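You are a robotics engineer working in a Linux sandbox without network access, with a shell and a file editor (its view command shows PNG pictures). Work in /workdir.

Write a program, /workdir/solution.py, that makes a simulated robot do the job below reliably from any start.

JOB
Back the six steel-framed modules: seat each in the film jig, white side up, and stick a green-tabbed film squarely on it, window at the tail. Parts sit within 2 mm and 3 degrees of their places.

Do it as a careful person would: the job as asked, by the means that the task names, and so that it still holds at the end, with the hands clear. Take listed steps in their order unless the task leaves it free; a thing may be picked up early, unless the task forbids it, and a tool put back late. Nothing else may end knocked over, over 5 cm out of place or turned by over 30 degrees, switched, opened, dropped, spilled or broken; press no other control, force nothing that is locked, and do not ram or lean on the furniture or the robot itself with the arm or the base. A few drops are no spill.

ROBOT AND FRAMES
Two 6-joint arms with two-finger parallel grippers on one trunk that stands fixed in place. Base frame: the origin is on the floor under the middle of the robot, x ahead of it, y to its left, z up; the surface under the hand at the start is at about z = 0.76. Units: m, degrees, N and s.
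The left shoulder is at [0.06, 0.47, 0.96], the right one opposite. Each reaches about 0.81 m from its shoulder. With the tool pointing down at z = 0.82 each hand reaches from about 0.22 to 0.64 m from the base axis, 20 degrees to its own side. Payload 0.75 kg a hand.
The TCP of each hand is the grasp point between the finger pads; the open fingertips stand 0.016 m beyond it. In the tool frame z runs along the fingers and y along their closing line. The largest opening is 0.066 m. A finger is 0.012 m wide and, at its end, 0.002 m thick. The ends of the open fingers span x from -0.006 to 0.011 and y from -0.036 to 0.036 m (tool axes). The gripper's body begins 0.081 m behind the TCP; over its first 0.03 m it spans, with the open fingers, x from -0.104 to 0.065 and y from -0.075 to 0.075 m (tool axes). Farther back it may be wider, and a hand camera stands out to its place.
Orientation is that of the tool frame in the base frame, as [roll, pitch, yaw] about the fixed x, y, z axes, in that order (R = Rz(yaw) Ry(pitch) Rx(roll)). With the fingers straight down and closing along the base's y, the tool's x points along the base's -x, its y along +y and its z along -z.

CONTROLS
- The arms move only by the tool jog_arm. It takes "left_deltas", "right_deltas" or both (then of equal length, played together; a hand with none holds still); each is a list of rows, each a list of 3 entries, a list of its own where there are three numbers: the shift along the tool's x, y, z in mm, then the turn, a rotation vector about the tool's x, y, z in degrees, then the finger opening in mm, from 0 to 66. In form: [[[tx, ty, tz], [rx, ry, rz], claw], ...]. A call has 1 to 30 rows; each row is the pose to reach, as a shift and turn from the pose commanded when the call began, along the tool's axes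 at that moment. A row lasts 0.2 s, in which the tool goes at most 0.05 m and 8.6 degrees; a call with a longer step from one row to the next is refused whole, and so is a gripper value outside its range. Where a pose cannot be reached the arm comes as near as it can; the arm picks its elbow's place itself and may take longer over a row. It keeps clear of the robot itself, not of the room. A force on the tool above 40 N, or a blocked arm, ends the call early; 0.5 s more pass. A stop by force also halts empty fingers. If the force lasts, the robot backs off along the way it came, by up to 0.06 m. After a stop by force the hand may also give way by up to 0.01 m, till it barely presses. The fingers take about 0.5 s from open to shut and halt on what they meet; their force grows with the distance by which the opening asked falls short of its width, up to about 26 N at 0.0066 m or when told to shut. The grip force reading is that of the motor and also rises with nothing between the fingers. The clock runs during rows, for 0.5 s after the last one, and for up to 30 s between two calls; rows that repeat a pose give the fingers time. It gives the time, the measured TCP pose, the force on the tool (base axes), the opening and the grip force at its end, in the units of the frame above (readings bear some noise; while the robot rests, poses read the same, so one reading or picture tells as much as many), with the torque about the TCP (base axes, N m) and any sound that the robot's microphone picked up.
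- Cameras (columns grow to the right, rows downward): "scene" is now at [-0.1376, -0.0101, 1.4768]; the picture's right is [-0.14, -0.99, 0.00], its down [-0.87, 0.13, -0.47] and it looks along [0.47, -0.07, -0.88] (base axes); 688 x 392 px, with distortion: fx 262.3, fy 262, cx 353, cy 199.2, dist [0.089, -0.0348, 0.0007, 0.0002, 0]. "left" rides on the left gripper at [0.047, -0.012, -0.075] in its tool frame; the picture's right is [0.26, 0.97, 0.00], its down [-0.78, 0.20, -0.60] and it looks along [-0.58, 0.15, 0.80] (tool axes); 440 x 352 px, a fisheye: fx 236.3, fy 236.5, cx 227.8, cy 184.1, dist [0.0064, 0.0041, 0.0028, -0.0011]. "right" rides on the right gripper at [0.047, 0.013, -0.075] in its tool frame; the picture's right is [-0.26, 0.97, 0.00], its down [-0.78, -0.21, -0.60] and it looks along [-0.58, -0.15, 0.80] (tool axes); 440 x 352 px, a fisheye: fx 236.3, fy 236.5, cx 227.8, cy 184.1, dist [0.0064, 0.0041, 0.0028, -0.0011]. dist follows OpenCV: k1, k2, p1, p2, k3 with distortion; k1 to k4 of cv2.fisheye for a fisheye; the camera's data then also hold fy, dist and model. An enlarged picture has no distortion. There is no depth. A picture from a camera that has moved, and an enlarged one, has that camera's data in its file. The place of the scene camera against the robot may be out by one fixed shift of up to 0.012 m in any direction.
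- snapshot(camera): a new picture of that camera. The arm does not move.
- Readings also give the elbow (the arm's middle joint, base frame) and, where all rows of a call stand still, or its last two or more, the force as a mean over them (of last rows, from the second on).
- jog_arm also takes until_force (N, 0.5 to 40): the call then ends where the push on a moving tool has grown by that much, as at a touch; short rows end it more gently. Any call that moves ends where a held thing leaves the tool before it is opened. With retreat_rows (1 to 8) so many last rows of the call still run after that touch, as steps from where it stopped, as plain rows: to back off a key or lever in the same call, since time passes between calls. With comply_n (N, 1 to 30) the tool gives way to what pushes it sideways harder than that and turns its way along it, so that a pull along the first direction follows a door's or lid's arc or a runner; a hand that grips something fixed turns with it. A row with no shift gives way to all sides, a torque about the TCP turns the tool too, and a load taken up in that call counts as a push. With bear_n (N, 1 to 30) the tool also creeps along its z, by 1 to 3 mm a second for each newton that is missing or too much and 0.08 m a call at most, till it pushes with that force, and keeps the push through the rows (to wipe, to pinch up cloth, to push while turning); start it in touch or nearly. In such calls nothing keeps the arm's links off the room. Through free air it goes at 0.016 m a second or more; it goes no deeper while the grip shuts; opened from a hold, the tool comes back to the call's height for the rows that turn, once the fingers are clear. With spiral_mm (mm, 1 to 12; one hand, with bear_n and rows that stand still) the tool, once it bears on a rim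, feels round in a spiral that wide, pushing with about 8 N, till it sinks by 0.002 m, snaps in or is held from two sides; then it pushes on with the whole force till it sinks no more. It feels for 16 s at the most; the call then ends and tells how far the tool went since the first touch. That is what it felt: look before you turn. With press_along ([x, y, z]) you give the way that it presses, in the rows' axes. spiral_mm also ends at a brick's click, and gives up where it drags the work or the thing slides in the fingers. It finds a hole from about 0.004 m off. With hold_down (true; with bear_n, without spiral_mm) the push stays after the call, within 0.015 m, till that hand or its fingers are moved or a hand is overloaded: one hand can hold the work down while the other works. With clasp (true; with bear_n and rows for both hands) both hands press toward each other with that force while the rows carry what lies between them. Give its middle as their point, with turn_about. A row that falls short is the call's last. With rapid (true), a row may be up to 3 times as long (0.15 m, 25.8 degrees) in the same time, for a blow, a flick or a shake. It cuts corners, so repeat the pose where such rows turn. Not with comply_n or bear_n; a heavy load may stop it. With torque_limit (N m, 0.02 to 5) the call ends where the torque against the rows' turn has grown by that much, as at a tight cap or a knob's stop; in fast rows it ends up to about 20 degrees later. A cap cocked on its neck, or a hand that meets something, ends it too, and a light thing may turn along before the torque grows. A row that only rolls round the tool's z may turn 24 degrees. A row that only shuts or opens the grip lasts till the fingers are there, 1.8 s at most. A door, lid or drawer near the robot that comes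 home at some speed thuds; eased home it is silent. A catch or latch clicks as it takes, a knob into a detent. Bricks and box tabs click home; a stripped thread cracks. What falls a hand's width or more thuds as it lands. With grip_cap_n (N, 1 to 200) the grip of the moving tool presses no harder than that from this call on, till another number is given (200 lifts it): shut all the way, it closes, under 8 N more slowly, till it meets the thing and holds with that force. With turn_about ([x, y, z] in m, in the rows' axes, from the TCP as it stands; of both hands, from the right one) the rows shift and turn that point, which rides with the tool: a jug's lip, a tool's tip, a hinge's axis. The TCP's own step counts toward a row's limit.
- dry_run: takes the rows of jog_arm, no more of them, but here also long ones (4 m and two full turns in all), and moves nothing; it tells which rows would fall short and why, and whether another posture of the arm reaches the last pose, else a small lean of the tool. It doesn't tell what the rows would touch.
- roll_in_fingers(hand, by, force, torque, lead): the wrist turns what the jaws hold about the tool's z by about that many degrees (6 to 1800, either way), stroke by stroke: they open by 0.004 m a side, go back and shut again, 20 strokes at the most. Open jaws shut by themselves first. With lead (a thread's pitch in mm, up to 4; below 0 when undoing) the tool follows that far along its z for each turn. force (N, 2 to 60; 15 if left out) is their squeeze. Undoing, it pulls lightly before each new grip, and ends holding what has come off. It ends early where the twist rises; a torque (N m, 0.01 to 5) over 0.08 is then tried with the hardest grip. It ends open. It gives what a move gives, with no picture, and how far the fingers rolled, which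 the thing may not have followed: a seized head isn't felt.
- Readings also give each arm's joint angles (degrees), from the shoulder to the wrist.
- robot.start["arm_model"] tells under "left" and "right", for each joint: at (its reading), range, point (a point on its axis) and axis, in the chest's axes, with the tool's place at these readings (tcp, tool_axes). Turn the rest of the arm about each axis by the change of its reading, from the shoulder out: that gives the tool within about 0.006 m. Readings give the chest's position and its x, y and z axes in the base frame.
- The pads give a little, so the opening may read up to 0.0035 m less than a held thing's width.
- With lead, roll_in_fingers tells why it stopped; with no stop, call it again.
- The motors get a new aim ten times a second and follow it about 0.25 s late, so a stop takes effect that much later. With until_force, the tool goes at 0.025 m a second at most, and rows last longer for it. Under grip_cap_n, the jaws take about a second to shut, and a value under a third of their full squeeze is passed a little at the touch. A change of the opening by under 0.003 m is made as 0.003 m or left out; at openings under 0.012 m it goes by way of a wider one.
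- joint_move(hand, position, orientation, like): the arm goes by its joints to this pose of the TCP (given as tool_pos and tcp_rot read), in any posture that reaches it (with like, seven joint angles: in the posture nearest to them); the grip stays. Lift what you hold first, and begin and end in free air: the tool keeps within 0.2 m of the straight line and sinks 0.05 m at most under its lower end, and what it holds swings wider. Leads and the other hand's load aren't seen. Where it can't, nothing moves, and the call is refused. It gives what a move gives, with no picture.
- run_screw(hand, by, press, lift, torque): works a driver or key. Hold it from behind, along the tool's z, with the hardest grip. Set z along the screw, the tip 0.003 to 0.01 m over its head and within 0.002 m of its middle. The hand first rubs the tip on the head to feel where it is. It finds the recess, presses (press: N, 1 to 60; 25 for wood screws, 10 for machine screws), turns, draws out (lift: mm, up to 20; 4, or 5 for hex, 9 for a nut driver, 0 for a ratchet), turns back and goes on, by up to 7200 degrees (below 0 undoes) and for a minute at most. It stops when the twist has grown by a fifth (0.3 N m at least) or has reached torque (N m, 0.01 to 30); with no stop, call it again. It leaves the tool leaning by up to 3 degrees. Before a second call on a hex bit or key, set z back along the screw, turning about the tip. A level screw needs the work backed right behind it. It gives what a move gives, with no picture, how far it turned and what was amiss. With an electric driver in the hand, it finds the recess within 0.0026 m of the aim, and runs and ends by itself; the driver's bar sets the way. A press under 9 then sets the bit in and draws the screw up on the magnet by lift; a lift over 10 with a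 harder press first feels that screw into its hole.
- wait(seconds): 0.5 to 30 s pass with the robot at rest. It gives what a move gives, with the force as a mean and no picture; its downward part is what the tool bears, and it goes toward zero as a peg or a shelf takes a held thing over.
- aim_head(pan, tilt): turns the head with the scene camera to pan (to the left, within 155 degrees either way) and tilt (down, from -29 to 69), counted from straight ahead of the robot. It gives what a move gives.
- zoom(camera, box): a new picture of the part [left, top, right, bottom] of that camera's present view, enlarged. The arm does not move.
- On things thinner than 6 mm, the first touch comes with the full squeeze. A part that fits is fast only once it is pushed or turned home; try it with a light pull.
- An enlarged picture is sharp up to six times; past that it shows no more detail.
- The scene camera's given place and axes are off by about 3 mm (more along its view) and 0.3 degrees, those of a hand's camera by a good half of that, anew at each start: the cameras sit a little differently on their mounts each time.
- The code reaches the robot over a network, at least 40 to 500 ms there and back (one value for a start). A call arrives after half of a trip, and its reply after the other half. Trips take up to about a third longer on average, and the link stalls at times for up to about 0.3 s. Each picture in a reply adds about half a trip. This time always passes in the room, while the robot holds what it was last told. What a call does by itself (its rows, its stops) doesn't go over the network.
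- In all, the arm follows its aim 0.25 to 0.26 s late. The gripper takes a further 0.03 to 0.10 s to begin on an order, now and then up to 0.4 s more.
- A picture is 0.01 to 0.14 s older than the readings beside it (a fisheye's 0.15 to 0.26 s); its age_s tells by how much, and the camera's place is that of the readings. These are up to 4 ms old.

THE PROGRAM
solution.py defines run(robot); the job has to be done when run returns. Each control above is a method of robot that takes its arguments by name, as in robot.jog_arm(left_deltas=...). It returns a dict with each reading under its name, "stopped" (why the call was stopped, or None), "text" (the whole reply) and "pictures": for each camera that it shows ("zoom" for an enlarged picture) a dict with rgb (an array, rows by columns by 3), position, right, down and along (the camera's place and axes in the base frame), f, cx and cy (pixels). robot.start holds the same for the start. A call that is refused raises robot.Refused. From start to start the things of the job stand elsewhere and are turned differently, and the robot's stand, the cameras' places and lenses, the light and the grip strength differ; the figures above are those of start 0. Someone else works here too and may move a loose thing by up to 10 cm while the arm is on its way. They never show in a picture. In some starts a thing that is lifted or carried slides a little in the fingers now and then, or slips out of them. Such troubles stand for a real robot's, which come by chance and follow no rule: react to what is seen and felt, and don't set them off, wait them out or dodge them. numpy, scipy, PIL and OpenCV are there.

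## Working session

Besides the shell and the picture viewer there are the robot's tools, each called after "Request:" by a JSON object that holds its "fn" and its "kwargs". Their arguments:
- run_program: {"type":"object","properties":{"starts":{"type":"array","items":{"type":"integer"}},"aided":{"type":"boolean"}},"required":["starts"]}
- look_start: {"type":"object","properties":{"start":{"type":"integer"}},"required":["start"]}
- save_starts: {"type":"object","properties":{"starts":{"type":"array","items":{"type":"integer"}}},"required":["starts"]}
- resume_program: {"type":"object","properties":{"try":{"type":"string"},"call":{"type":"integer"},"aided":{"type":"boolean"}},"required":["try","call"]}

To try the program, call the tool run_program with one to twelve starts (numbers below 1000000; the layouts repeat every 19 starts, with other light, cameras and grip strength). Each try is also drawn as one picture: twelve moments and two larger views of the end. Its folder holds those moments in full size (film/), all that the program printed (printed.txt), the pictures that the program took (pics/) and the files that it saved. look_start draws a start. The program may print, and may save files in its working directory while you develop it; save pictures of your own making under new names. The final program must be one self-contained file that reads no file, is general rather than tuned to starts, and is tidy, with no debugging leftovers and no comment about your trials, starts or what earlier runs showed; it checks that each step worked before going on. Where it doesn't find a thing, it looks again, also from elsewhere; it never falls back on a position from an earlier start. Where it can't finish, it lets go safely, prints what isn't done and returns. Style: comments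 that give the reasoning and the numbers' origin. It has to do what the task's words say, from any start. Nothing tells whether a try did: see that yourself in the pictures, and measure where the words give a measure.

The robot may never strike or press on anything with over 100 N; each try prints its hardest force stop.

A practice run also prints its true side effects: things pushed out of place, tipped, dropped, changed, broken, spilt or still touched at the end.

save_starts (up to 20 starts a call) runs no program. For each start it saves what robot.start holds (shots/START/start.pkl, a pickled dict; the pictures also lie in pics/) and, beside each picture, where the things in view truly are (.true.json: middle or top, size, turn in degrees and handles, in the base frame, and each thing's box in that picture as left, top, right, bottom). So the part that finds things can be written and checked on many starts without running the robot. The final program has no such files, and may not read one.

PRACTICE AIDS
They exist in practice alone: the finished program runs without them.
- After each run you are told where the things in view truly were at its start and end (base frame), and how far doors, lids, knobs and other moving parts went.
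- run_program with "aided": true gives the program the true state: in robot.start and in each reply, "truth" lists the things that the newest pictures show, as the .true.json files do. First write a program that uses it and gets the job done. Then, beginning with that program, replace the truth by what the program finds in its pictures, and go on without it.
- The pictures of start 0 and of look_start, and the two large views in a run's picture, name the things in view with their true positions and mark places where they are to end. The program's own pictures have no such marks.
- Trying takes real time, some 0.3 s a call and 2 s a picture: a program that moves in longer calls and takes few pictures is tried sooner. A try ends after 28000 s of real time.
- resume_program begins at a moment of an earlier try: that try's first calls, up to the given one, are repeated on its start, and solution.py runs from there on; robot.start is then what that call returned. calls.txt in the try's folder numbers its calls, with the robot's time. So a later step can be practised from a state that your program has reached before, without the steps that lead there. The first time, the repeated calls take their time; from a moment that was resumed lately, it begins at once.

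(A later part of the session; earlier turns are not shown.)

```bash
cd /workdir && cat src/1_geometry.py src/2_shapes.py
```

```text
import heapq
import itertools

import cv2
import numpy as np
from scipy.spatial.transform import Rotation

MM = 0.001
DEG = np.pi / 180


class Trouble(Exception):
    """A step did not work. The job goes on from a fresh look at the bench."""


# ---------------------------------------------------------------- poses
# A pose is a 4 x 4 matrix; a twist is a small shift and turn in a pose's own axes.

def pose(position=(0, 0, 0), turn=(0, 0, 0)):
    """One pose, or one for each row of positions or rotation vectors."""
    position, turn = np.array(position, float), np.array(turn, float)
    result = np.zeros(np.broadcast(position, turn).shape[:-1] + (4, 4))
    result[..., :3, :3] = Rotation.from_rotvec(turn).as_matrix()
    result[..., :3, 3], result[..., 3, 3] = position, 1
    return result


def level(position, yaw):
    return pose(position, (0, 0, yaw))


def from_axes(position, axes):
    """The pose with these (rounded) x, y and z axes."""
    u, _, v = np.linalg.svd(np.array(axes, float).T)
    result = pose(position)
    result[:3, :3] = u @ v
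    return result


def inverse(T):
    return np.linalg.inv(T)


def apply(T, points):
    """Carries points by one pose, or by each of a row of poses."""
    shift = T[:3, 3] if T.ndim == 2 else T[:, None, :3, 3]
    return np.asarray(points, float) @ np.swapaxes(T[..., :3, :3], -1, -2) + shift


def twisted(T, twist):
    return T @ pose(twist[..., :3], twist[..., 3:])


def twist_between(A, B):
    """The twist that takes A to B."""
    step = inverse(A) @ B
    return np.concatenate([step[..., :3, 3],
                           Rotation.from_matrix(step[..., :3, :3]).as_rotvec()], axis=-1)


def turned_about(point_mm, turn):
    return pose(np.array(point_mm) * MM, turn) @ pose(-np.array(point_mm) * MM)


def adjoint(T):
    """Carries a twist from T's own axes to those that T is given in."""
    R, p = T[:3, :3], T[:3, 3]
    return np.block([[R, np.cross(p, R.T).T], [np.zeros((3, 3)), R]])


def raised(T, height):
    return pose(np.multiply.outer(height, (0, 0, 1))) @ T


def yaw_of(T):
    return np.arctan2(T[1, 0], T[0, 0])


def tilt_of(T):
    return np.arccos(np.clip(T[2, 2], -1, 1))


def norm(vectors):
    return np.linalg.norm(vectors, axis=-1)


def apart(A, B):
    """The distance between two poses, seen from above."""
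    return norm(A[..., :2, 3] - B[..., :2, 3])


def spread(shift_mm, turn_deg):
    """Covariance of a twist, from standard deviations (one number or three)."""
    return np.diag(np.r_[np.ones(3) * shift_mm * MM, np.ones(3) * turn_deg * DEG] ** 2)


# ---------------------------------------------------------------- the things' shapes
# Sizes are in mm, measured in close pictures from several sides. Every part has its origin
# in the middle of its top, x toward the module's tail (the film's window) and z up.

def box(x, y, z):
    return np.array(list(itertools.product(x, y, z)), float) * MM


def rectangle(x, y, z=0):
    return [(x[0], y[0], z), (x[1], y[0], z), (x[1], y[1], z), (x[0], y[1], z)]


class Shape:
    """Coloured outlines for the exact fit, and coloured spots for the first search."""

    def __init__(self):
        self.lines, self.spots = [], []

    def line(self, a, b, inward, colour, faces=None, weight=1.0):
        """An edge with its colour on the inward side. With the normals of the two faces
        that meet in it, it counts only where it is part of the silhouette."""
        faces = [(0, 0, 1), (0, 0, -1)] if faces is None else faces
        self.lines.append((np.array(a) * MM, np.array(b) * MM, inward, faces, colour, weight))

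    def outline(self, corners, colour, skip=(), weight=1.0):
        """A level polygon that has its colour on the left of the way round."""
        corners = np.array(corners, float)
        for i, (a, b) in enumerate(zip(corners, np.roll(corners, -1, axis=0))):
            if i not in skip:
                self.line(a, b, np.cross((0, 0, 1), b - a), colour, weight=weight)

    def prism(self, base, top, colour, open_top=False):
        """A convex solid between two polygons with matching corners."""
        base, top = np.array(base, float), np.array(top, float)
        middle, count = np.vstack([base, top]).mean(axis=0), len(base)

        def normal(a, b, c):
            n = np.cross(b - a, c - a)
            return n * np.sign(n @ (a - middle))

        sides = [normal(base[i], base[(i + 1) % count], top[i]) for i in range(count)]
        for i in range(count):
            edges = [(base[i], top[i], sides[i - 1])]
            for end in (base,) if open_top else (base, top):
                edges.append((end[i], end[(i + 1) % count], normal(*end[:3])))
            for a, b, other in edges:
                self.line(a, b, middle - a, colour, [sides[i], other])

    def patch(self, points, colour, weight):
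        """Points that show this colour (weight > 0) or do not (weight < 0)."""
        self.spots.append((np.array(points, float) * MM, colour, weight))

    def finish(self, pitch_mm):
        """Samples the edges, leaving out the rounded half millimetre at each corner."""
        samples = []
        for a, b, inward, faces, colour, weight in self.lines:
            length = np.linalg.norm(b - a)
            count = max(1, int(round(length / (pitch_mm * MM))))
            for at in 0.5 * MM + (np.arange(count) + 0.5) / count * (length - MM):
                along = (b - a) / length
                samples.append((a + at * along, along, inward / np.linalg.norm(inward),
                                faces, colour, weight))
        (self.points, self.along, self.inward, self.faces, self.colour,
         self.weight) = map(np.array, zip(*samples))
        self.pitch = pitch_mm * MM
        return self


def grid(x, y, z=0, step=4):
    """Points that fill a level rectangle."""
    axes = [np.linspace(*span, max(1, int(round((span[1] - span[0]) / step)) + 1))
            for span in (x, y)]
    return [(a, b, z) for a in axes[0] for b in axes[1]]


def ring(x, y, z=0, step=4):
    """Points along the rim of a level rectangle with these half sizes."""
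    return np.array([p for p in grid((-x, x), (-y, y), z, step)
                     if abs(p[0]) == x or abs(p[1]) == y])


MODULE_HALF = np.array([37.0, 27.5])
MODULE_THICK = 3.0 * MM


def module_shape():
    shape = Shape()
    x, y = (-MODULE_HALF[0], MODULE_HALF[0]), (-MODULE_HALF[1], MODULE_HALF[1])
    # The steel rim, 1 mm wide, looks anything from white to dark, so it counts less.
    shape.outline(rectangle(x, y), "light", weight=0.4)
    shape.outline(rectangle((-35.9, 36.6), (23.1, 26.2)), "yellow")
    shape.outline(rectangle((-36.4, -22.6), (-39.8, -28), -2.7), "blue", skip=(2,))
    shape.outline([(38.5, -21.5, -1.7), (48.5, -21.5, -1.7), (48.5, -11, -1.7),
                   (41.3, -11, -1.7), (41.3, 9.5, -1.7), (38.5, 9.5, -1.7)],
                  "orange", skip=(1, 5), weight=0.6)
    shape.patch(grid((-33, 33), (-24, 20), step=8), "light", 1.0)
    shape.patch(grid((-33, 33), (24.6, 24.6)), "yellow", 1.0)
    shape.patch(grid((-34, -25), (-38, -30), -2.7, 3), "blue", 1.0)
    shape.patch(grid((40, 47), (-19.5, -13), -1.7, 3), "orange", 0.5)
    shape.patch(grid((-33, 33), (31, 31), step=8) + grid((-17, 33), (-31, -31), step=8)
                + grid((-42, -42), (-24, 24), step=8), "light", -0.5)
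    return shape.finish(1.0)


TAB_X, TAB_HALF_WIDTH, TAB_HEIGHT = -34.8, 10.0, 18.5


def film_shape():
    shape = Shape()
    rim = [(-36.5, -27), (35.2, -27), (35.2, -22.8), (31.4, -22.8), (31.4, -24), (7.4, -24),
           (7.4, 3), (36.5, 3), (36.5, 27), (4.1, 27), (4.1, 23.6), (-12.8, 23.6),
           (-12.8, 27), (-36.5, 27)]
    shape.outline([(x, y, 0) for x, y in rim], "black", skip=(3,))
    shape.outline(rectangle((-20.5, -9.4), (-8.6, 2.6))[::-1], "black")
    y, top = TAB_HALF_WIDTH, TAB_HEIGHT
    shape.outline(rectangle((TAB_X, -24.9), (-y, y)), "green", skip=(3,))
    for a, b, inward in [((-y, 1), (-y, top - 3), (0, 1, 0)), ((y, 1), (y, top - 3), (0, -1, 0)),
                         ((3 - y, top), (y - 3, top), (0, 0, -1))]:
        shape.line((TAB_X, *a), (TAB_X, *b), np.array(inward), "green", weight=0.3)
    shape.patch(grid((-34, 34), (13, 21), step=6) + grid((-34, 5), (-24, -13), step=6)
                + grid((-6, 5), (-8, 8), step=6), "black", 1.5)
    shape.patch(grid((11, 35), (-20, 0), step=6) + grid((-17, -13), (-5, -1)), "black", -0.6)
    shape.patch(grid((-34, 34), (30, 30), step=6) + grid((-34, 34), (-30, -30), step=6)
                + grid((40, 40), (5, 25), step=6) + grid((-40, -40), (-25, 25), step=6),
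                "black", -0.7)
    shape.patch(grid((-32, -27), (-8, 8)) + [(TAB_X, b, c) for b in (-7, 0, 7) for c in (5, 10, 15)],
                "green", 0.8)
    return shape.finish(1.0)


# The jig's origin lies level with the tops of its six pedestals, 22 mm over the bench.
BENCH_Z = 0.76
JIG_Z = BENCH_Z + 22 * MM
NESTS = [(x * MM, y * MM) for x in (-53, 53) for y in (-88, 0, 88)]
PLATE, POST_TOP = ((-99.3, 113.3), (-137.3, 137.3)), 7.2
# Guide posts of a nest: the axis across them, their side, and their span along the other axis.
POSTS = [(1, 1, (-34, -22)), (1, 1, (22, 34)), (1, -1, (-21, -13)), (1, -1, (22, 34)),
         (0, -1, (-14, 14)), (0, 1, (14, 26))]
NEST_HALF = (37.35, 27.75)


def jig_shape():
    shape, floor, tops, gaps = Shape(), -11.75, [], []
    for x, y in np.array(NESTS) / MM:
        shift = np.array([x, y, 0])
        shape.prism(*(rectangle((-29.85, 29.85), (-17.85, 17.85), z) + shift
                      for z in (floor, -0.2)), "orange")
        for axis, side, span in POSTS:
            # 6 mm thick, with a lead-in of 2.5 mm over the top 3.7 mm.
            section = [(0, floor), (6.05, floor), (6.05, POST_TOP), (2.5, POST_TOP), (0, 3.5)]
            ends = np.array([[(side * (NEST_HALF[axis] + out), at, z) for out, z in section]
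                             for at in span])
            ends = (ends[..., [1, 0, 2]] if axis else ends) + shift
            shape.prism(*ends, "orange")
            tops += [ends[:, 2:].mean(axis=(0, 1)), ends.mean(axis=(0, 1))]
        shape.patch(grid((-26, 26), (-14, 14), step=13) + shift, "orange", 1 / 6)
        gaps += list(grid((0, 10), (-50, 50), floor, 10) + shift)
    shape.outline(rectangle(*PLATE, -12), "light", weight=0.5)
    shape.patch(tops, "orange", 1.0)
    shape.patch([p for p in gaps if abs((p[1] + 44) % 88 - 44) > 28], "orange", -1.0)
    return shape.finish(1.5)


JIG = jig_shape()


def jig_solids():
    solids = [box(*PLATE, (-22, -12))]
    for x, y in NESTS:
        solids.append(box((-30, 30), (-18, 18), (-12, 0)) + (x, y, 0))
        for axis, side, span in POSTS:
            across = side * (NEST_HALF[axis] + np.array([0, 6]))
            solids.append(box(*((span, across) if axis else (across, span)), (-12, POST_TOP))
                          + (x, y, 0))
    return solids


# The film plate has its origin on the pale liner, 14 mm over the bench. A clamp bar, 3 mm high,
# runs along each of its two ends.
LINER_Z = BENCH_Z + 14 * MM
LINER_HALF, BAR_WIDTH = np.array([100.5, 99.5]), 10.0


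def liner_shape():
    shape, (x, y) = Shape(), LINER_HALF
    inner = x - BAR_WIDTH
    # By the light, the pale part ends at the liner's edge or at that of the steel under it.
    for half in (y - 2.5, y + 2):
        shape.outline(rectangle((-inner, inner), (-half, half)), "light", skip=(1, 3))
    shape.outline(rectangle((inner, x), (-y, y), 3), "light", skip=(3,))
    shape.outline(rectangle((-x, -inner), (-y, y), 3), "light", skip=(1,))
    shape.patch(ring(inner - 4, y - 10, 0, 12), "light", 1.0)
    shape.patch(ring(x + 6, y + 6, 0, 12), "light", -1.0)
    return shape.finish(2.0)


LINER = liner_shape()


def from_bars(points):
    """How far points, given in the liner's axes, lie beside the nearer bar; below zero under it."""
    middle, half = (LINER_HALF[0] - BAR_WIDTH / 2, 0), (BAR_WIDTH / 2, LINER_HALF[1])
    beyond = np.abs(np.abs(points[..., :2]) - np.array(middle) * MM) - np.array(half) * MM
    return norm(np.maximum(beyond, 0)) + np.minimum(beyond.max(axis=-1), 0)


# A finger is a wedge with a slight toe-in. The middle of its 10 mm tip, in tool axes:
TIP = np.array([4.0, 0.0, 16.0]) * MM
FULL_OPENING = 66.0


def finger_section(opening_mm, side, back_mm):
    """The corners of a finger's cross-section, so far back from its tip."""
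    x = (-0.9 - 0.35 * back_mm, 8.9 + 0.24 * back_mm)
    y = side * (opening_mm / 2 + np.array([0.24 + 0.09 * back_mm, 2.0 + 0.35 * back_mm]))
    return rectangle(x, y, 16 - back_mm)


def finger_solids(opening_mm):
    """Each finger's wedge and its knuckle."""
    return [solid for side in (-1, 1) for solid in (
        np.vstack([finger_section(opening_mm, side, back) for back in (0, 70)]) * MM,
        box((24, 30.5), side * (opening_mm / 2 + np.array([4, 28])), (-50, -60)))]


def fingertips_shape(opening_mm):
    shape = Shape()
    for side in (-1, 1):
        shape.prism(finger_section(opening_mm, side, 0), finger_section(opening_mm, side, 25),
                    "black", open_top=True)
    return shape.finish(1.0)


def finger_points(openings_mm):
    """Points on the fingers' edges and faces, at these openings."""
    sections = np.array([finger_section(opening, side, back) for opening in openings_mm
                         for side in (-1, 1) for back in range(0, 64, 4)]) * MM
    return np.vstack([*sections, *(sections[:, ::2] + sections[:, 1::2]) / 2])


def body_points():
    """Points on the rest of the gripper: the fingers' rail, the camera, the bracket that stands
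    out opposite to it, and the wrist. Each is a strip between two (x, z), with its half width."""
    strips = [((-30, -81), (30, -81), 75), ((-30, -105), (30, -105), 75),
              ((-28, -54), (31, -50), 55), ((40, -78), (60, -68), 24), ((60, -68), (70, -82), 24),
              ((-40, -90), (-97, -104), 21), ((-97, -104), (-107, -108), 21),
              ((-107, -108), (-116, -134), 21), ((-45, -200), (45, -200), 45)]
    return np.array([(x, y, z) for a, b, half in strips
                     for x, z in np.linspace(a, b, int(norm(np.subtract(a, b)) / 14) + 2)
                     for y in np.linspace(-half, half, half // 7 + 1)]) * MM


BODY = body_points()
DOWN = pose(turn=(0, np.pi, 0))
# A tilt about the closing line takes the wrist toward the yaw's direction and so adds up to
# 0.16 m of reach. Above zero it brings the camera over the work, below zero down beside it.
TILTS = np.array([-30, -20, -10, 0, 10, 20, 27, 34, 40, 45, 50])


def hold(x, y, lowest_mm, yaw_deg, tilt_deg):
    """A pose of the tool, by where its fingertips are and how high their lower corner is."""
    z = lowest_mm + 5 * np.sin(abs(tilt_deg) * DEG)
    return (level(np.array([x, y, z]) * MM, yaw_deg * DEG) @ DOWN
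            @ pose(turn=(0, tilt_deg * DEG, 0)) @ pose(-TIP))


def tilt_cost(tilt_deg):
    """From upright to 27 degrees the camera sees best and the hand is well clear of the bench."""
    return max(-tilt_deg / 10, (tilt_deg - 27) / 10, abs(tilt_deg - 15) / 100)


# Poses that put the fingertips on a point; of equals, the one with the camera toward the robot.
POINTING, POINTING_COSTS = map(np.array, zip(*[
    (hold(0, 0, 0, yaw, tilt), tilt_cost(tilt) + abs(yaw) / 360)
    for yaw in range(-180, 180, 15) for tilt in TILTS]))


class Kind:
    """What sets modules and films apart. The grasps are poses of the tool in the part's axes,
    each with a cost; a grasp may be taken higher by the slack where something is in the way."""

    def __init__(self, name, shape, colour, tab_mm, usual_z, solids, claws, slack_mm, grasps):
        self.name, self.shape, self.colour, self.usual_z = name, shape, colour, usual_z
        self.tab, self.solids, self.slack = np.array(tab_mm) * MM, solids, slack_mm * MM
        self.opening, self.width, self.squeeze = claws
        self.grasps, self.grasp_costs = map(np.array, zip(*grasps))
        self.fingers = finger_points((self.opening, self.width))
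        self.points = np.vstack([grid(*np.transpose([solid[0], solid[-1]])[:2] / MM,
                                      solid[0, 2] / MM, 7) for solid in solids]) * MM

    def covers(self, T, points, margin):
        """Which points lie over or under such a part at T."""
        local = apply(inverse(T), points)[..., :2]
        return np.any([((local > solid[0, :2] - margin) & (local < solid[-1, :2] + margin)).all(-1)
                       for solid in self.solids], axis=0)


def module_grasps():
    """By the long edges, the tips 3.5 mm under the module's bottom. The best place is where the
    tilted finger passes midway between the posts; others add reach, short of the blue tab."""
    grasps = []
    for yaw, tilt, aside in itertools.product((0, 180), TILTS, (6, 0, -6, -12, -22)):
        x = 4.5 - 0.2 * tilt * np.cos(yaw * DEG) + aside
        if x > -17:
            grasps.append((hold(x, 0, -6.5, yaw, tilt), tilt_cost(tilt) + abs(aside) / 6))
    return grasps


# Asking for 10 mm less than a module's width gives nearly the full squeeze.
MODULE = Kind("module", module_shape(), "blue", (-29.5, -34, -2.7), BENCH_Z + 20 * MM,
              [box((-37, 37), (-27.5, 27.5), (-3, 0)), box((-37, -22), (-40, -27), (-3, -2)),
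               box((37, 57), (-22, 10), (-3, -1))], (FULL_OPENING, 55, 45), 5, module_grasps())
# A film is pinched by its upright tab, high enough to clear the posts, and never by its glue.
FILM = Kind("film", film_shape(), "green", (-33.5, 0, 7), LINER_Z,
            [box((-36.5, 36.5), (-27, 27), (0, 0.2)), box((-36, -34), (-10, 10), (0, TAB_HEIGHT))],
            (16, 0, 0), 6,
            [(hold(TAB_X, -side * 3 * np.sin(tilt * DEG), 6, side * 90, tilt), tilt_cost(tilt))
             for side in (-1, 1) for tilt in TILTS])
KINDS = (MODULE, FILM)
```

```bash
cd /workdir && cat src/3_vision.py src/4_arm.py
```

```text
# ---------------------------------------------------------------- seeing

# A fixed cloud of 150 twists of unit spread; the first is none.
SCATTER = np.random.default_rng(0).normal(size=(150, 6)) * (np.arange(150) > 0)[:, None]


def ramp(value, low, high):
    return np.clip((value - low) / (high - low), 0, 1)


def camera_of(picture):
    return from_axes(picture["position"], [picture[axis] for axis in ("right", "down", "along")])


def window(picture, local):
    """The box of a camera's whole picture that holds these points, given in its own axes."""
    aside = norm(local[:, :2]) + 1e-9
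    angle = np.arctan2(aside, local[:, 2])
    radius = angle if picture["model"] == "fisheye" else np.tan(np.minimum(angle, 1.0))
    radius = radius * (1 + picture["dist"][0] * radius ** 2 + picture["dist"][1] * radius ** 4)
    pixels = picture["f"] * local[:, :2] * (radius / aside)[:, None] + (picture["cx"], picture["cy"])
    size = np.array(picture["rgb"].shape[1::-1])
    low = np.clip(pixels.min(axis=0), 0, size - 40)
    return [int(v) for v in (*low, *np.clip(pixels.max(axis=0), low + 40, size))]


def shifts(T, reach, step, yaws=(0,)):
    """A grid of poses about T: level shifts, and turns about its own z."""
    steps = np.arange(-round(reach / step), round(reach / step) + 1) * step
    moves = pose([(x, y, 0) for x in steps for y in steps])
    return np.concatenate([moves @ T @ level((0, 0, 0), yaw * DEG) for yaw in yaws])


class View:
    """An enlarged picture (these have no distortion) and the pose of its camera."""

    def __init__(self, picture):
        self.f, self.centre = picture["f"], np.array([picture["cx"], picture["cy"]])
        self.camera = camera_of(picture)
        self.rgb = cv2.GaussianBlur(picture["rgb"].astype(np.float32), (0, 0), 0.7)
        self.size = np.array(self.rgb.shape[1::-1])
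        # For each pixel, the height under which all is hidden by something known.
        self.hidden = np.zeros(self.rgb.shape[:2], np.float32)
        self.colours = self._colours()

    def _colours(self):
        """How much each pixel looks like each colour, 0 to 1. Hues are ratios, taken after
        balancing on the palest pixels, so that light and colour cast matter little."""
        rgb = cv2.GaussianBlur(self.rgb, (0, 0), 0.5)
        low, high = rgb.min(axis=2), rgb.max(axis=2)
        pale = (low > 0.7 * high) & (low > 110) & (high < 245)
        if pale.sum() > 500:
            white = np.median(rgb[pale], axis=0)
            rgb = rgb * (white.mean() / white)
        r, g, b = np.moveaxis(rgb, 2, 0)
        low, high = rgb.min(axis=2), rgb.max(axis=2)
        scale = high + 15
        grey = 1 - ramp((high - low) / scale, 0.2, 0.36)
        warm = ramp((r - b) / scale, 0.18, 0.34)
        orange = warm * ramp((r - g) / (np.abs(r - b) + 5), 0.26, 0.42)
        # Glare washes the modules' yellow stripe out to a third of its strength.
        return {"orange": orange,
                "yellow": ramp((np.minimum(r, g) - b) / scale, 0.07, 0.16) * (1 - ramp(orange, 0.2, 0.6)),
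                "pink": ramp((r - g) / scale, 0.06, 0.16),
                "blue": ramp((b - np.maximum(r, g)) / scale, 0.12, 0.26),
                "green": ramp((g - np.maximum(r, b)) / scale, 0.13, 0.27),
                "black": grey * (1 - ramp(high, 80, 125)),
                "light": np.maximum(grey, warm - orange) * ramp(high, 75, 125)}

    def project(self, points):
        """Pixels of points in the base frame; what is behind the camera falls far outside."""
        local = apply(inverse(self.camera), points)
        return self.f * local[..., :2] / np.maximum(local[..., 2:], 1e-4) + self.centre

    def on_plane(self, pixel, z):
        ray = self.camera[:3, :3] @ np.r_[(np.asarray(pixel) - self.centre) / self.f, 1]
        return self.camera[:3, 3] + ray * (z - self.camera[2, 3]) / ray[2]

    def hide(self, solids):
        """Marks what these convex solids cover, plus two pixels."""
        for corners in solids:
            hull = cv2.convexHull(np.clip(self.project(corners), -5000, 5000).astype(np.int32))
            mask = cv2.fillConvexPoly(np.zeros_like(self.hidden), hull, 1)
            cv2.polylines(mask, [hull], True, 1, 5)
            self.hidden = np.maximum(self.hidden, mask * np.float32(corners[:, 2].max() + MM))

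    def sample(self, image, pixels, outside=0):
        pixels = np.clip(pixels, -9, 9999).astype(np.float32)
        flat = pixels.reshape(-1, pixels.shape[-2], 2)
        values = np.concatenate([cv2.remap(image, flat[i:i + 30000], None, cv2.INTER_LINEAR,
                                           borderValue=outside)
                                 for i in range(0, len(flat), 30000)])
        return values.reshape(pixels.shape[:-1] + image.shape[2:])

    def shows(self, pixels, z):
        return self.sample(self.hidden, np.rint(pixels), outside=9) < z

    def share(self, colour, points):
        """How much of these points shows the colour."""
        return self.sample(self.colours[colour], self.project(points)).mean(axis=-1)

    def blobs(self, colour, z):
        """The middles of the colour's patches, taken to lie at this height."""
        mask = ((self.colours[colour] > 0.4) & (self.hidden < z)).astype(np.uint8)
        mask = cv2.morphologyEx(mask, cv2.MORPH_OPEN, np.ones((3, 3), np.uint8))
        middles = cv2.connectedComponentsWithStats(mask)[3][1:]
        return [self.on_plane(pixel, z) for pixel in middles]

    def match(self, shape, poses):
        """How well the shape's spots agree with the picture at each pose, -1 to 1."""
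        score, total = 0, 0
        for points, colour, weight in shape.spots:
            points = apply(poses, points)
            pixels = self.project(points)
            agree = 2 * self.sample(self.colours[colour], pixels) - 1
            agree *= self.shows(pixels, points[..., 2])
            score, total = score + weight * agree.mean(axis=1), total + abs(weight)
        return score / total

    def search(self, shape, guesses, covariance):
        """The best match among the guesses, improved by scattered tries of shrinking size."""
        best = guesses[self.match(shape, guesses).argmax()]
        scatter = SCATTER @ np.linalg.cholesky(covariance + 1e-12 * np.eye(6)).T
        for scale in (1, 1, 0.6, 0.6, 0.3):
            tries = twisted(best, scale * scatter)
            best = tries[self.match(shape, tries).argmax()]
        return best

    def _silhouette(self, shape, T):
        """The shape's edge samples in sight: indices, pixels, outward normals, spacing."""
        eye = apply(inverse(T), self.camera[:3, 3])
        facing = np.einsum("nfk,nk->nf", shape.faces, eye - shape.points)
        index = np.flatnonzero(facing[:, 0] * facing[:, 1] <= 0)
        points = apply(T, shape.points)
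        index = index[self.shows(self.project(points), points[:, 2])[index]]
        pixels = self.project(points[index])
        along, inward = (self.project(apply(T, shape.points[index] + 1e-4 * way[index])) - pixels
                         for way in (shape.along, shape.inward))
        length = np.linalg.norm(along, axis=1) + 1e-9
        normals = along[:, ::-1] * (1, -1) / length[:, None]
        normals *= np.where((normals * inward).sum(axis=1) > 0, -1, 1)[:, None]
        return index, pixels, normals, length * shape.pitch / 1e-4

    def _edges(self, pixels, z, normals, colours, reach):
        """How far along each normal its colour ends (pixels), and where it does at all.
        The colour picks the edge; the steepest change of the picture places it."""
        steps = np.arange(-reach - 2, reach + 2.01, 0.5)
        line = pixels[:, None] + steps[None, :, None] * normals[:, None]
        inside = np.zeros(line.shape[:2], np.float32)
        for colour in set(colours):
            inside[colours == colour] = self.sample(self.colours[colour], line[colours == colour])
        rgb = self.sample(self.rgb, line)
        slope = np.linalg.norm(np.gradient(rgb, axis=1), axis=2)
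        # A shadow may look black too, but is still paler than the black thing that casts it.
        bright = rgb.max(axis=2) + 10
        paler = ramp(bright[:, 8:] / bright[:, :-8], 1.1, 1.35) * (colours == "black")[:, None]
        ends = np.zeros_like(inside)
        ends[:, 4:-4] = inside[:, :-8] * np.maximum(1 - inside[:, 8:], paler)
        # The rim of the picture or of a hidden patch is no edge.
        ends *= cv2.erode(self.shows(line, z[:, None]).astype(np.uint8), np.ones((1, 5)))
        peak = (slope >= np.roll(slope, 1, axis=1)) & (slope > np.roll(slope, -1, axis=1))
        merit = ends * peak * np.sqrt(slope) * np.exp(-0.7 * (steps / reach) ** 2)
        best, row = np.clip(merit.argmax(axis=1), 1, len(steps) - 2), np.arange(len(pixels))
        before, at, after = (slope[row, best + i] for i in (-1, 0, 1))
        fine = 0.25 * (before - after) / np.minimum(before - 2 * at + after, -1e-6)
        return steps[best] + np.clip(fine, -0.5, 0.5), (ends[row, best] > 0.3) & (at > 2)

    def fit(self, shape, start, expected, covariance, reach=10):
        """Moves the shape from start till its outlines lie on the picture's edges, weighed
        against the expected pose and its covariance. Edges far from the rest are ignored."""
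        T, prior = start, np.linalg.inv(covariance)
        result = Fit(T, np.zeros((6, 6)), 0.0, 0.0)
        for reach in [r for r in (16, 10, 7, 5) if r <= reach] + [3.5, 2.5, 2.5]:
            index, pixels, normals, spacing = self._silhouette(shape, T)
            if len(index) < 10:
                break
            z = apply(T, shape.points[index])[:, 2]
            shift, found = self._edges(pixels, z, normals, shape.colour[index], reach)
            points, normals = shape.points[index][found], normals[found]
            goal = (pixels[found] + shift[found, None] * normals)
            length = (shape.weight[index] * spacing)[found]
            for _ in range(4):
                to_camera = inverse(self.camera) @ T
                local = apply(to_camera, points)
                miss = ((goal - self.project(apply(T, points))) * normals).sum(axis=1)
                pull = np.c_[normals, -(normals * local[:, :2]).sum(axis=1) / local[:, 2]]
                pull = pull * self.f / local[:, 2:] @ to_camera[:3, :3]
                jacobian = np.c_[pull, np.cross(points, pull)]
                # An edge 60 pixels long is taken to be good to 0.3 pixels.
                weight = length / 60 / 0.3 ** 2 / (1 + (miss / (0.45 * reach)) ** 2) ** 2
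                information = jacobian.T @ (jacobian * weight[:, None])
                T = twisted(T, np.linalg.solve(
                    information + prior,
                    jacobian.T @ (weight * miss) - prior @ twist_between(expected, T)))
            good = spacing[found][np.abs(miss) < 1].sum()
            result = Fit(T, information, good / spacing.sum(), good)
        return result


class Fit:
    """A fitted pose, what the picture tells about it (an inverse covariance), and how much
    of the outline in sight lies on edges: as a share and in pixels."""

    def __init__(self, T, information, share, length):
        self.pose, self.information, self.share, self.length = T, information, share, length


# ---------------------------------------------------------------- the arms

class Linkage:
    """An arm's geometry. Its six angles are the heading of the arm's plane, the upper arm's
    slope, the elbow's bend, and the wrist's roll, pitch and roll."""

    AXES = np.array([(0, 0, 1), (0, -1, 0), (0, 1, 0), (1, 0, 0), (0, 1, 0), (1, 0, 0)])
    # The joints' ranges less a margin; the pitch keeps 20 degrees off the wrist's singularity.
    LOW = np.array([-120, 9.0, 10, -160, 20, -170]) * DEG
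    HIGH = np.array([120, 150, 150, 160, 120, 170]) * DEG

    def __init__(self, start, side):
        model = start["arm_model"][side]
        chest = from_axes(start["chest position"], start["chest axes"])
        joints = apply(chest, [*model["point"], model["tcp"]])[[1, 3, 5, 7]]
        self.shoulder = joints[0]
        self.upper, self.fore, self.hand = norm(np.diff(joints, axis=0))

    def frames(self, angles):
        """The frame after each joint, and the tool's."""
        links = [self.shoulder] + [(length, 0, 0) for length in (0, self.upper, self.fore, 0, 0)]
        steps = [pose(link, angles[..., i, None] * self.AXES[i]) for i, link in enumerate(links)]
        steps.append(pose((self.hand, 0, 0), (0, np.pi / 2, 0)))
        return list(itertools.accumulate(steps, np.matmul))

    def tool(self, angles):
        return self.frames(angles)[-1]

    def jacobian(self, angles):
        """The tool's twist per turn of each joint."""
        *frames, tool = self.frames(angles)
        return np.array([adjoint(inverse(tool) @ frame)[:, 3:] @ axis
                         for frame, axis in zip(frames, self.AXES)]).T

    def angles(self, tool):
        """The angles for poses of the tool; out of reach they leave the arm straight."""
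        wrist = tool[..., :3, 3] - self.hand * tool[..., :3, 2] - self.shoulder
        (x, y, z), a, b = np.moveaxis(wrist, -1, 0), self.upper, self.fore
        heading = np.arctan2(y, x)
        bend = np.arccos(np.clip((norm(wrist) ** 2 - a * a - b * b) / (2 * a * b), -1, 1))
        slope = np.arctan2(z, np.hypot(x, y)) + np.arctan2(b * np.sin(bend), a + b * np.cos(bend))
        m = (pose(turn=np.multiply.outer(slope - bend, (0, 1, 0)))
             @ pose(turn=np.multiply.outer(-heading, (0, 0, 1)))
             @ tool @ pose(turn=(0, -np.pi / 2, 0)))
        return np.stack([heading, slope, bend, np.arctan2(m[..., 1, 0], -m[..., 2, 0]),
                         np.arccos(np.clip(m[..., 0, 0], -1, 1)),
                         np.arctan2(m[..., 0, 1], m[..., 0, 2])], axis=-1)

    def room(self, angles):
        """How far the joint nearest to its limit is from it."""
        return np.minimum(angles - self.LOW, self.HIGH - angles).min(axis=-1)


class Deviation:
    """A Kalman filter for how far the true hand lies from its reading. Its states are an offset
    in each joint, the sag of shoulder and elbow, a shift of the base, and a twist of the tool
    that holds only nearby. Their spreads add up to the "some mm and 2 to 6 degrees" given."""

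    NEARBY = spread(2.0, 0.6)

    def __init__(self, linkage):
        self.linkage, self.last = linkage, None
        self.state = np.zeros(17)
        self.covariance = np.zeros((17, 17))
        self.covariance[:11, :11] = np.diag(np.r_[[1.0 * DEG] * 3, [2.5 * DEG] * 3,
                                                  [1.0 * DEG] * 2, [7 * MM] * 3] ** 2)
        self.covariance[11:, 11:] = self.NEARBY

    @staticmethod
    def _levers(angles):
        """The load on shoulder and elbow, as a share of that on a level arm."""
        upper, fore = np.cos(angles[..., 1]), np.cos(angles[..., 1] - angles[..., 2])
        return np.stack([(upper + fore) / 2, fore], axis=-1)

    def _offsets(self, angles):
        return self.state[:6] + self._levers(angles) * self.state[6:8] @ np.eye(6)[1:3]

    def _effect(self, angles):
        """The tool's twist per unit of each state."""
        joints = self.linkage.jacobian(angles)
        shift = np.vstack([self.linkage.tool(angles)[:3, :3].T, np.zeros((3, 3))])
        return np.hstack([joints, joints[:, 1:3] * self._levers(angles), shift, np.eye(6)])

    def true(self, angles):
        tool = self.linkage.tool(angles + self._offsets(angles))
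        return pose(self.state[8:11]) @ twisted(tool, self.state[11:])

    def angles(self, true):
        """The angles that are read where the tool truly has this pose."""
        tool = pose(-self.state[8:11]) @ true @ inverse(twisted(np.eye(4), self.state[11:]))
        angles = self.linkage.angles(tool)
        return angles - self._offsets(angles - self._offsets(angles))

    def doubt(self, angles):
        """Lets the nearby part fade with the way gone, and gives the covariance of the twist."""
        tool = self.linkage.tool(angles)
        if self.last is not None:
            step = twist_between(self.last, tool)
            kept = np.exp(-norm(step[:3]) / 0.3 - norm(step[3:]) / 1.0 - 0.003)
            fade = np.r_[np.ones(11), np.full(6, kept)]
            self.state *= fade
            self.covariance *= np.outer(fade, fade)
            self.covariance[11:, 11:] += (1 - kept ** 2) * self.NEARBY
        self.last = tool
        effect = self._effect(angles)
        return effect @ self.covariance @ effect.T

    def learn(self, angles, seen, covariance):
        effect = self._effect(angles)
        gain = self.covariance @ effect.T @ inverse(effect @ self.covariance @ effect.T + covariance)
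        self.state = self.state + gain @ twist_between(self.true(angles), seen)
        self.covariance = self.covariance - gain @ effect @ self.covariance


class Arm:
    """Moves one arm to true poses. Friction makes each joint trail its command by a lag that
    depends on the way it turns, so commands lead by that lag, which is learnt as the arm goes."""

    # Lags as measured in free air at half a metre's reach, turning down and turning up.
    LAGS = np.array([[-0.16, 0.38, -0.72, -0.12, -0.17, -0.15],
                     [0.14, 2.0, -0.02, 0.12, 0.17, 0.15]]) * DEG
    # Errors under these are left alone; they move the fingertips by 0.3 mm or so.
    CLOSE = np.array([0.04, 0.04, 0.06, 0.1, 0.1, 0.2]) * DEG
    # What a short move may leave wrong, in the base's axes: the fingertips' shift, then turn.
    LEEWAY = np.array([0.3 * MM, 0.3 * MM, 2.5 * MM, 1.0 * DEG, 1.0 * DEG, 0.5 * DEG])
    # N m per radian of lag, from the force read while pressing on the jig.
    STIFFNESS = np.array([255, 290, 255, 100, 100, 100])

    def __init__(self, robot, side):
        self.robot, self.side = robot, side
        self.linkage = Linkage(robot.start, side)
        self.deviation = Deviation(self.linkage)
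        self.lags, self.lags_seen = self.LAGS.copy(), np.full((2, 6), 3.0)
        self.claw, self.command, self.doubt = FULL_OPENING, None, None
        self._read(robot.start)
        self.whole = robot.start["pictures"][side]
        self.mount, self.mounts_seen = inverse(self.reading) @ camera_of(self.whole), []

    def _read(self, reply):
        turn = Rotation.from_euler("xyz", reply[self.side + "_tcp_rot"], degrees=True)
        self.reading = pose(reply[self.side + "_tool_pos"], turn.as_rotvec())
        self.opening = reply[self.side + "_gripper_width"] / MM
        self.reply = reply

    @property
    def angles(self):
        return self.linkage.angles(self.reading)

    @property
    def pose(self):
        return self.deviation.true(self.angles)

    def room_at(self, true):
        return self.linkage.room(self.deviation.angles(true))

    def set_command(self, reading):
        """An absolute move. Jogs are relative to the command, which this makes known."""
        turn = Rotation.from_matrix(reading[:3, :3]).as_euler("xyz", degrees=True)
        self._read(self.robot.joint_move(
            hand=self.side, position=reading[:3, 3].tolist(), orientation=turn.tolist(),
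            like=self.reply[self.side + "_joint angles"]))
        self.command = self.linkage.angles(reading)

    def _rows_needed(self, path, shift_mm, turn_deg):
        """For each leg of a path of joint angles, its length in rows of this size."""
        poses = self.linkage.tool(path)
        steps = twist_between(poses[:-1], poses[1:])
        return np.maximum(norm(steps[:, :3]) / (shift_mm * MM),
                          norm(steps[:, 3:]) / (turn_deg * DEG))

    def _jog(self, commands):
        """Sends joint commands as rows: 30 to a call, none over 50 mm or 8.6 degrees.
        A row that fell short would leave the command unknown, so each call is tried dry first."""
        path = np.vstack([self.command, commands])
        counts = self._rows_needed(path, 46, 8).astype(int) + 1
        commands = np.vstack([np.linspace(a, b, count + 1)[1:]
                              for a, b, count in zip(path, path[1:], counts)])
        for call in np.array_split(commands, np.ceil(len(commands) / 30)):
            steps = twist_between(self.linkage.tool(self.command), self.linkage.tool(call))
            rows = {self.side + "_deltas": [
                [(step[:3] / MM).tolist(), (step[3:] / DEG).tolist(), float(self.claw)]
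                for step in steps]}
            if "fall short" in self.robot.dry_run(**rows)["text"]:
                raise Trouble(f"the way is out of the {self.side} hand's reach")
            self._read(self.robot.jog_arm(**rows))
            self.command = call[-1]
            if self.reply["stopped"]:
                self.command = self.angles
                raise Trouble(self.reply["stopped"])
            if np.abs(self.command - self.angles).max() > 5 * DEG:
                raise Trouble(f"the {self.side} arm does not follow its command")

    def _load(self, angles):
        """Factors on the lags: the shoulder's grow with the hand's distance from it."""
        reach, factors = apart(self.linkage.tool(angles), pose(self.linkage.shoulder)), np.ones((2, 6))
        factors[:, 1] = reach / 0.5, (reach + 0.125) / 0.625
        return factors

    def _follow(self, path, learn=True):
        """Goes through these joint angles, a row each, and rests for two rows. A joint that
        is to stay put is led midway between its lags, where friction holds it best."""
        at, ways, commands = self.angles, np.zeros(6), []
        for angles in np.clip(path, Linkage.LOW - 0.5 * DEG, Linkage.HIGH + 3 * DEG):
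            step = np.where(np.abs(angles - at) > self.CLOSE, angles - at, 0)
            at, ways = at + step, np.where(step == 0, ways, np.sign(step))
            down, up = self.lags * self._load(angles)
            commands.append(at + (up + down) / 2 + ways * (up - down) / 2)
        self._jog(commands + commands[-1:] * 2)
        if learn:
            # A running mean over the last dozen moves or so.
            shown = ways == [[-1], [1]]
            self.lags_seen = np.minimum(self.lags_seen + shown, 12)
            miss = (self.command - self.angles) / self._load(at) - self.lags
            self.lags += shown * np.clip(miss, -0.8 * DEG, 0.8 * DEG) / self.lags_seen

    def _aim(self, goal):
        """The joint angles for a true pose close by. The joints come to rest in steps of some
        0.6 degrees, up to 5 mm at the fingertips. So shoulder, elbow and forearm stay put
        where the other joints can make up for them within the leeway."""
        exact, options = self.deviation.angles(goal), []
        effect = (np.kron(np.eye(2), goal[:3, :3]) @ adjoint(pose(-TIP))
                  @ self.linkage.jacobian(exact) / self.LEEWAY[:, None])
        for choice in itertools.product((False, True), repeat=3):
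            moving = np.array([True, *choice, True, True])
            change = np.where(moving, 0, self.angles - exact)
            change[moving] = np.linalg.lstsq(effect[:, moving], -effect @ change, rcond=None)[0]
            options.append((norm(effect @ change) ** 2 + np.dot(choice, (1, 1.5, 0.3)), change))
        return exact + min(options, key=lambda option: option[0])[1]

    def line(self, goal, touching=False):
        """Moves straight to the true pose: at 40 mm a second, or at 15 where it may touch.
        Up to 40 mm, turning the joints evenly is straight enough."""
        start = self.pose
        twist = twist_between(start, goal)
        count = int(max(norm(twist[:3]) / ((3 if touching else 8) * MM),
                        norm(twist[3:]) / (4 * DEG))) + 1
        shares = np.arange(1, count + 1)[:, None] / count
        path = (self.angles + shares * (self._aim(goal) - self.angles) if norm(twist[:3]) < 40 * MM
                else self.deviation.angles(twisted(start, shares * twist)))
        self._follow(path, learn=not touching)

    def miss(self, goal):
        return apply(self.pose, TIP) - apply(goal, TIP)

    def settle(self, goal, touching=False):
        """Moves straight to the true pose, and corrects twice what friction or a touch left
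        over. The joints' steps allow about 1.5 mm sideways and 4 mm in height."""
        for _ in range(3):
            miss, turn = self.miss(goal), norm(twist_between(self.pose, goal)[3:])
            if norm(miss[:2]) < 1.5 * MM and abs(miss[2]) < 4 * MM and turn < 1.5 * DEG:
                return
            self.line(goal, touching)
        if norm(self.miss(goal)) > 9 * MM:
            raise Trouble(f"the {self.side} hand does not get to its place")

    def travel(self, goal, lack):
        """Goes by the joints, lifted on the way by the height that lack(poses) asks for."""
        start, end = self.angles, self.deviation.angles(goal)
        poses = self.deviation.true(np.linspace(start, end, 41))
        # The lift falls off gently to either side of where it is needed.
        way = np.r_[0, np.cumsum(apart(poses[:-1], poses[1:]))]
        lift = (lack(poses) - 0.3 * np.maximum(np.abs(way - way[:, None]) - 20 * MM, 0)).max(axis=1)
        path = np.vstack([start, self.deviation.angles(raised(poses, np.maximum(lift, 0))), end])
        rows = np.r_[0, np.cumsum(self._rows_needed(path, 26, 6.5) + 1e-6)]
        # It starts and stops gently, and is at 130 mm a second half way.
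        at = rows[-1] * (1 - np.cos(np.linspace(0, np.pi, int(1.57 * rows[-1]) + 3)[1:])) / 2
        self._follow(np.transpose([np.interp(at, rows, joint) for joint in path.T]))

    def rest(self):
        """Takes the lead off shoulder and elbow, where one that stuck might still break loose."""
        angles, command = self.angles, self.command.copy()
        command[1:3] = (angles + (self.lags * self._load(angles)).mean(axis=0))[1:3]
        if np.abs(command - self.command).max() > 0.3 * DEG:
            self._jog([command] * 2)

    def grip(self, claw):
        """Five rows outlast the fingers' delay and their half second of travel."""
        self.claw = claw
        self._jog([self.command] * 5)

    def press(self, newtons):
        """Pushes the fingertips straight down for a second, by the lags that this force takes."""
        force = self.pose[:3, :3].T @ (0, 0, -newtons)
        lags = self.linkage.jacobian(self.angles).T @ np.r_[force, np.cross(TIP, force)]
        shares = [0.25, 0.5, 0.75] + [1] * 6 + [0.5, 0]
        self._jog(self.command + np.outer(shares, lags / self.STIFFNESS))

    def look(self, points):
        """A picture of these points from the hand, with its camera where it is believed to be.
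        The box stays within 35 degrees of the fingertips, where the camera sees past the hand."""
        left, top, right, bottom = window(self.whole, apply(inverse(self.pose @ self.mount), points))
        frame = [int(v) for v in np.clip([left, top, right, bottom], (60, 0, 300, 170),
                                         (160, 60, 400, 260))]
        view = View(self.robot.zoom(camera=self.side, box=frame)["pictures"]["zoom"])
        self.doubt = self.deviation.doubt(self.angles)
        view.camera = self.pose @ self.mount
        return view

    def hide_fingers(self, view):
        view.hide(apply(self.pose, solid) for solid in finger_solids(self.opening))

    def calibrate(self, view):
        """The camera sits some 2 mm off its given place; the fingertips show by how much. A dark
        ground behind one can mislead the fit, so this tells whether two pictures agree."""
        fit = view.fit(fingertips_shape(self.opening), self.pose, self.pose, spread(3, 0.1), 16)
        if fit.share < 0.5:
            return False
        mount = inverse(fit.pose) @ view.camera
        for earlier in self.mounts_seen:
            step = twist_between(mount, earlier)
            if norm(step[:3]) < 1.2 * MM:
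                self.mount = twisted(mount, step / 2)
                view.camera = self.pose @ self.mount
                return True
        self.mounts_seen.append(mount)
        return False

    def expect(self, T, covariance):
        """The covariance of where a thing will seem to be, given the doubt about the hand."""
        carry = adjoint(inverse(T) @ self.pose)
        return covariance + carry @ self.doubt @ carry.T

    def orient(self, view, fit, T, covariance):
        """Learns from a thing that is known to be at T, and gives its pose as seen after that."""
        seen = inverse(view.camera) @ fit.pose
        carry = adjoint(inverse(self.pose) @ fit.pose)
        blur = inverse(fit.information + inverse(spread(100, 30)))
        self.deviation.learn(self.angles, T @ inverse(fit.pose) @ self.pose,
                             carry @ (covariance + blur) @ carry.T)
        view.camera = self.pose @ self.mount
        return view.camera @ seen
```

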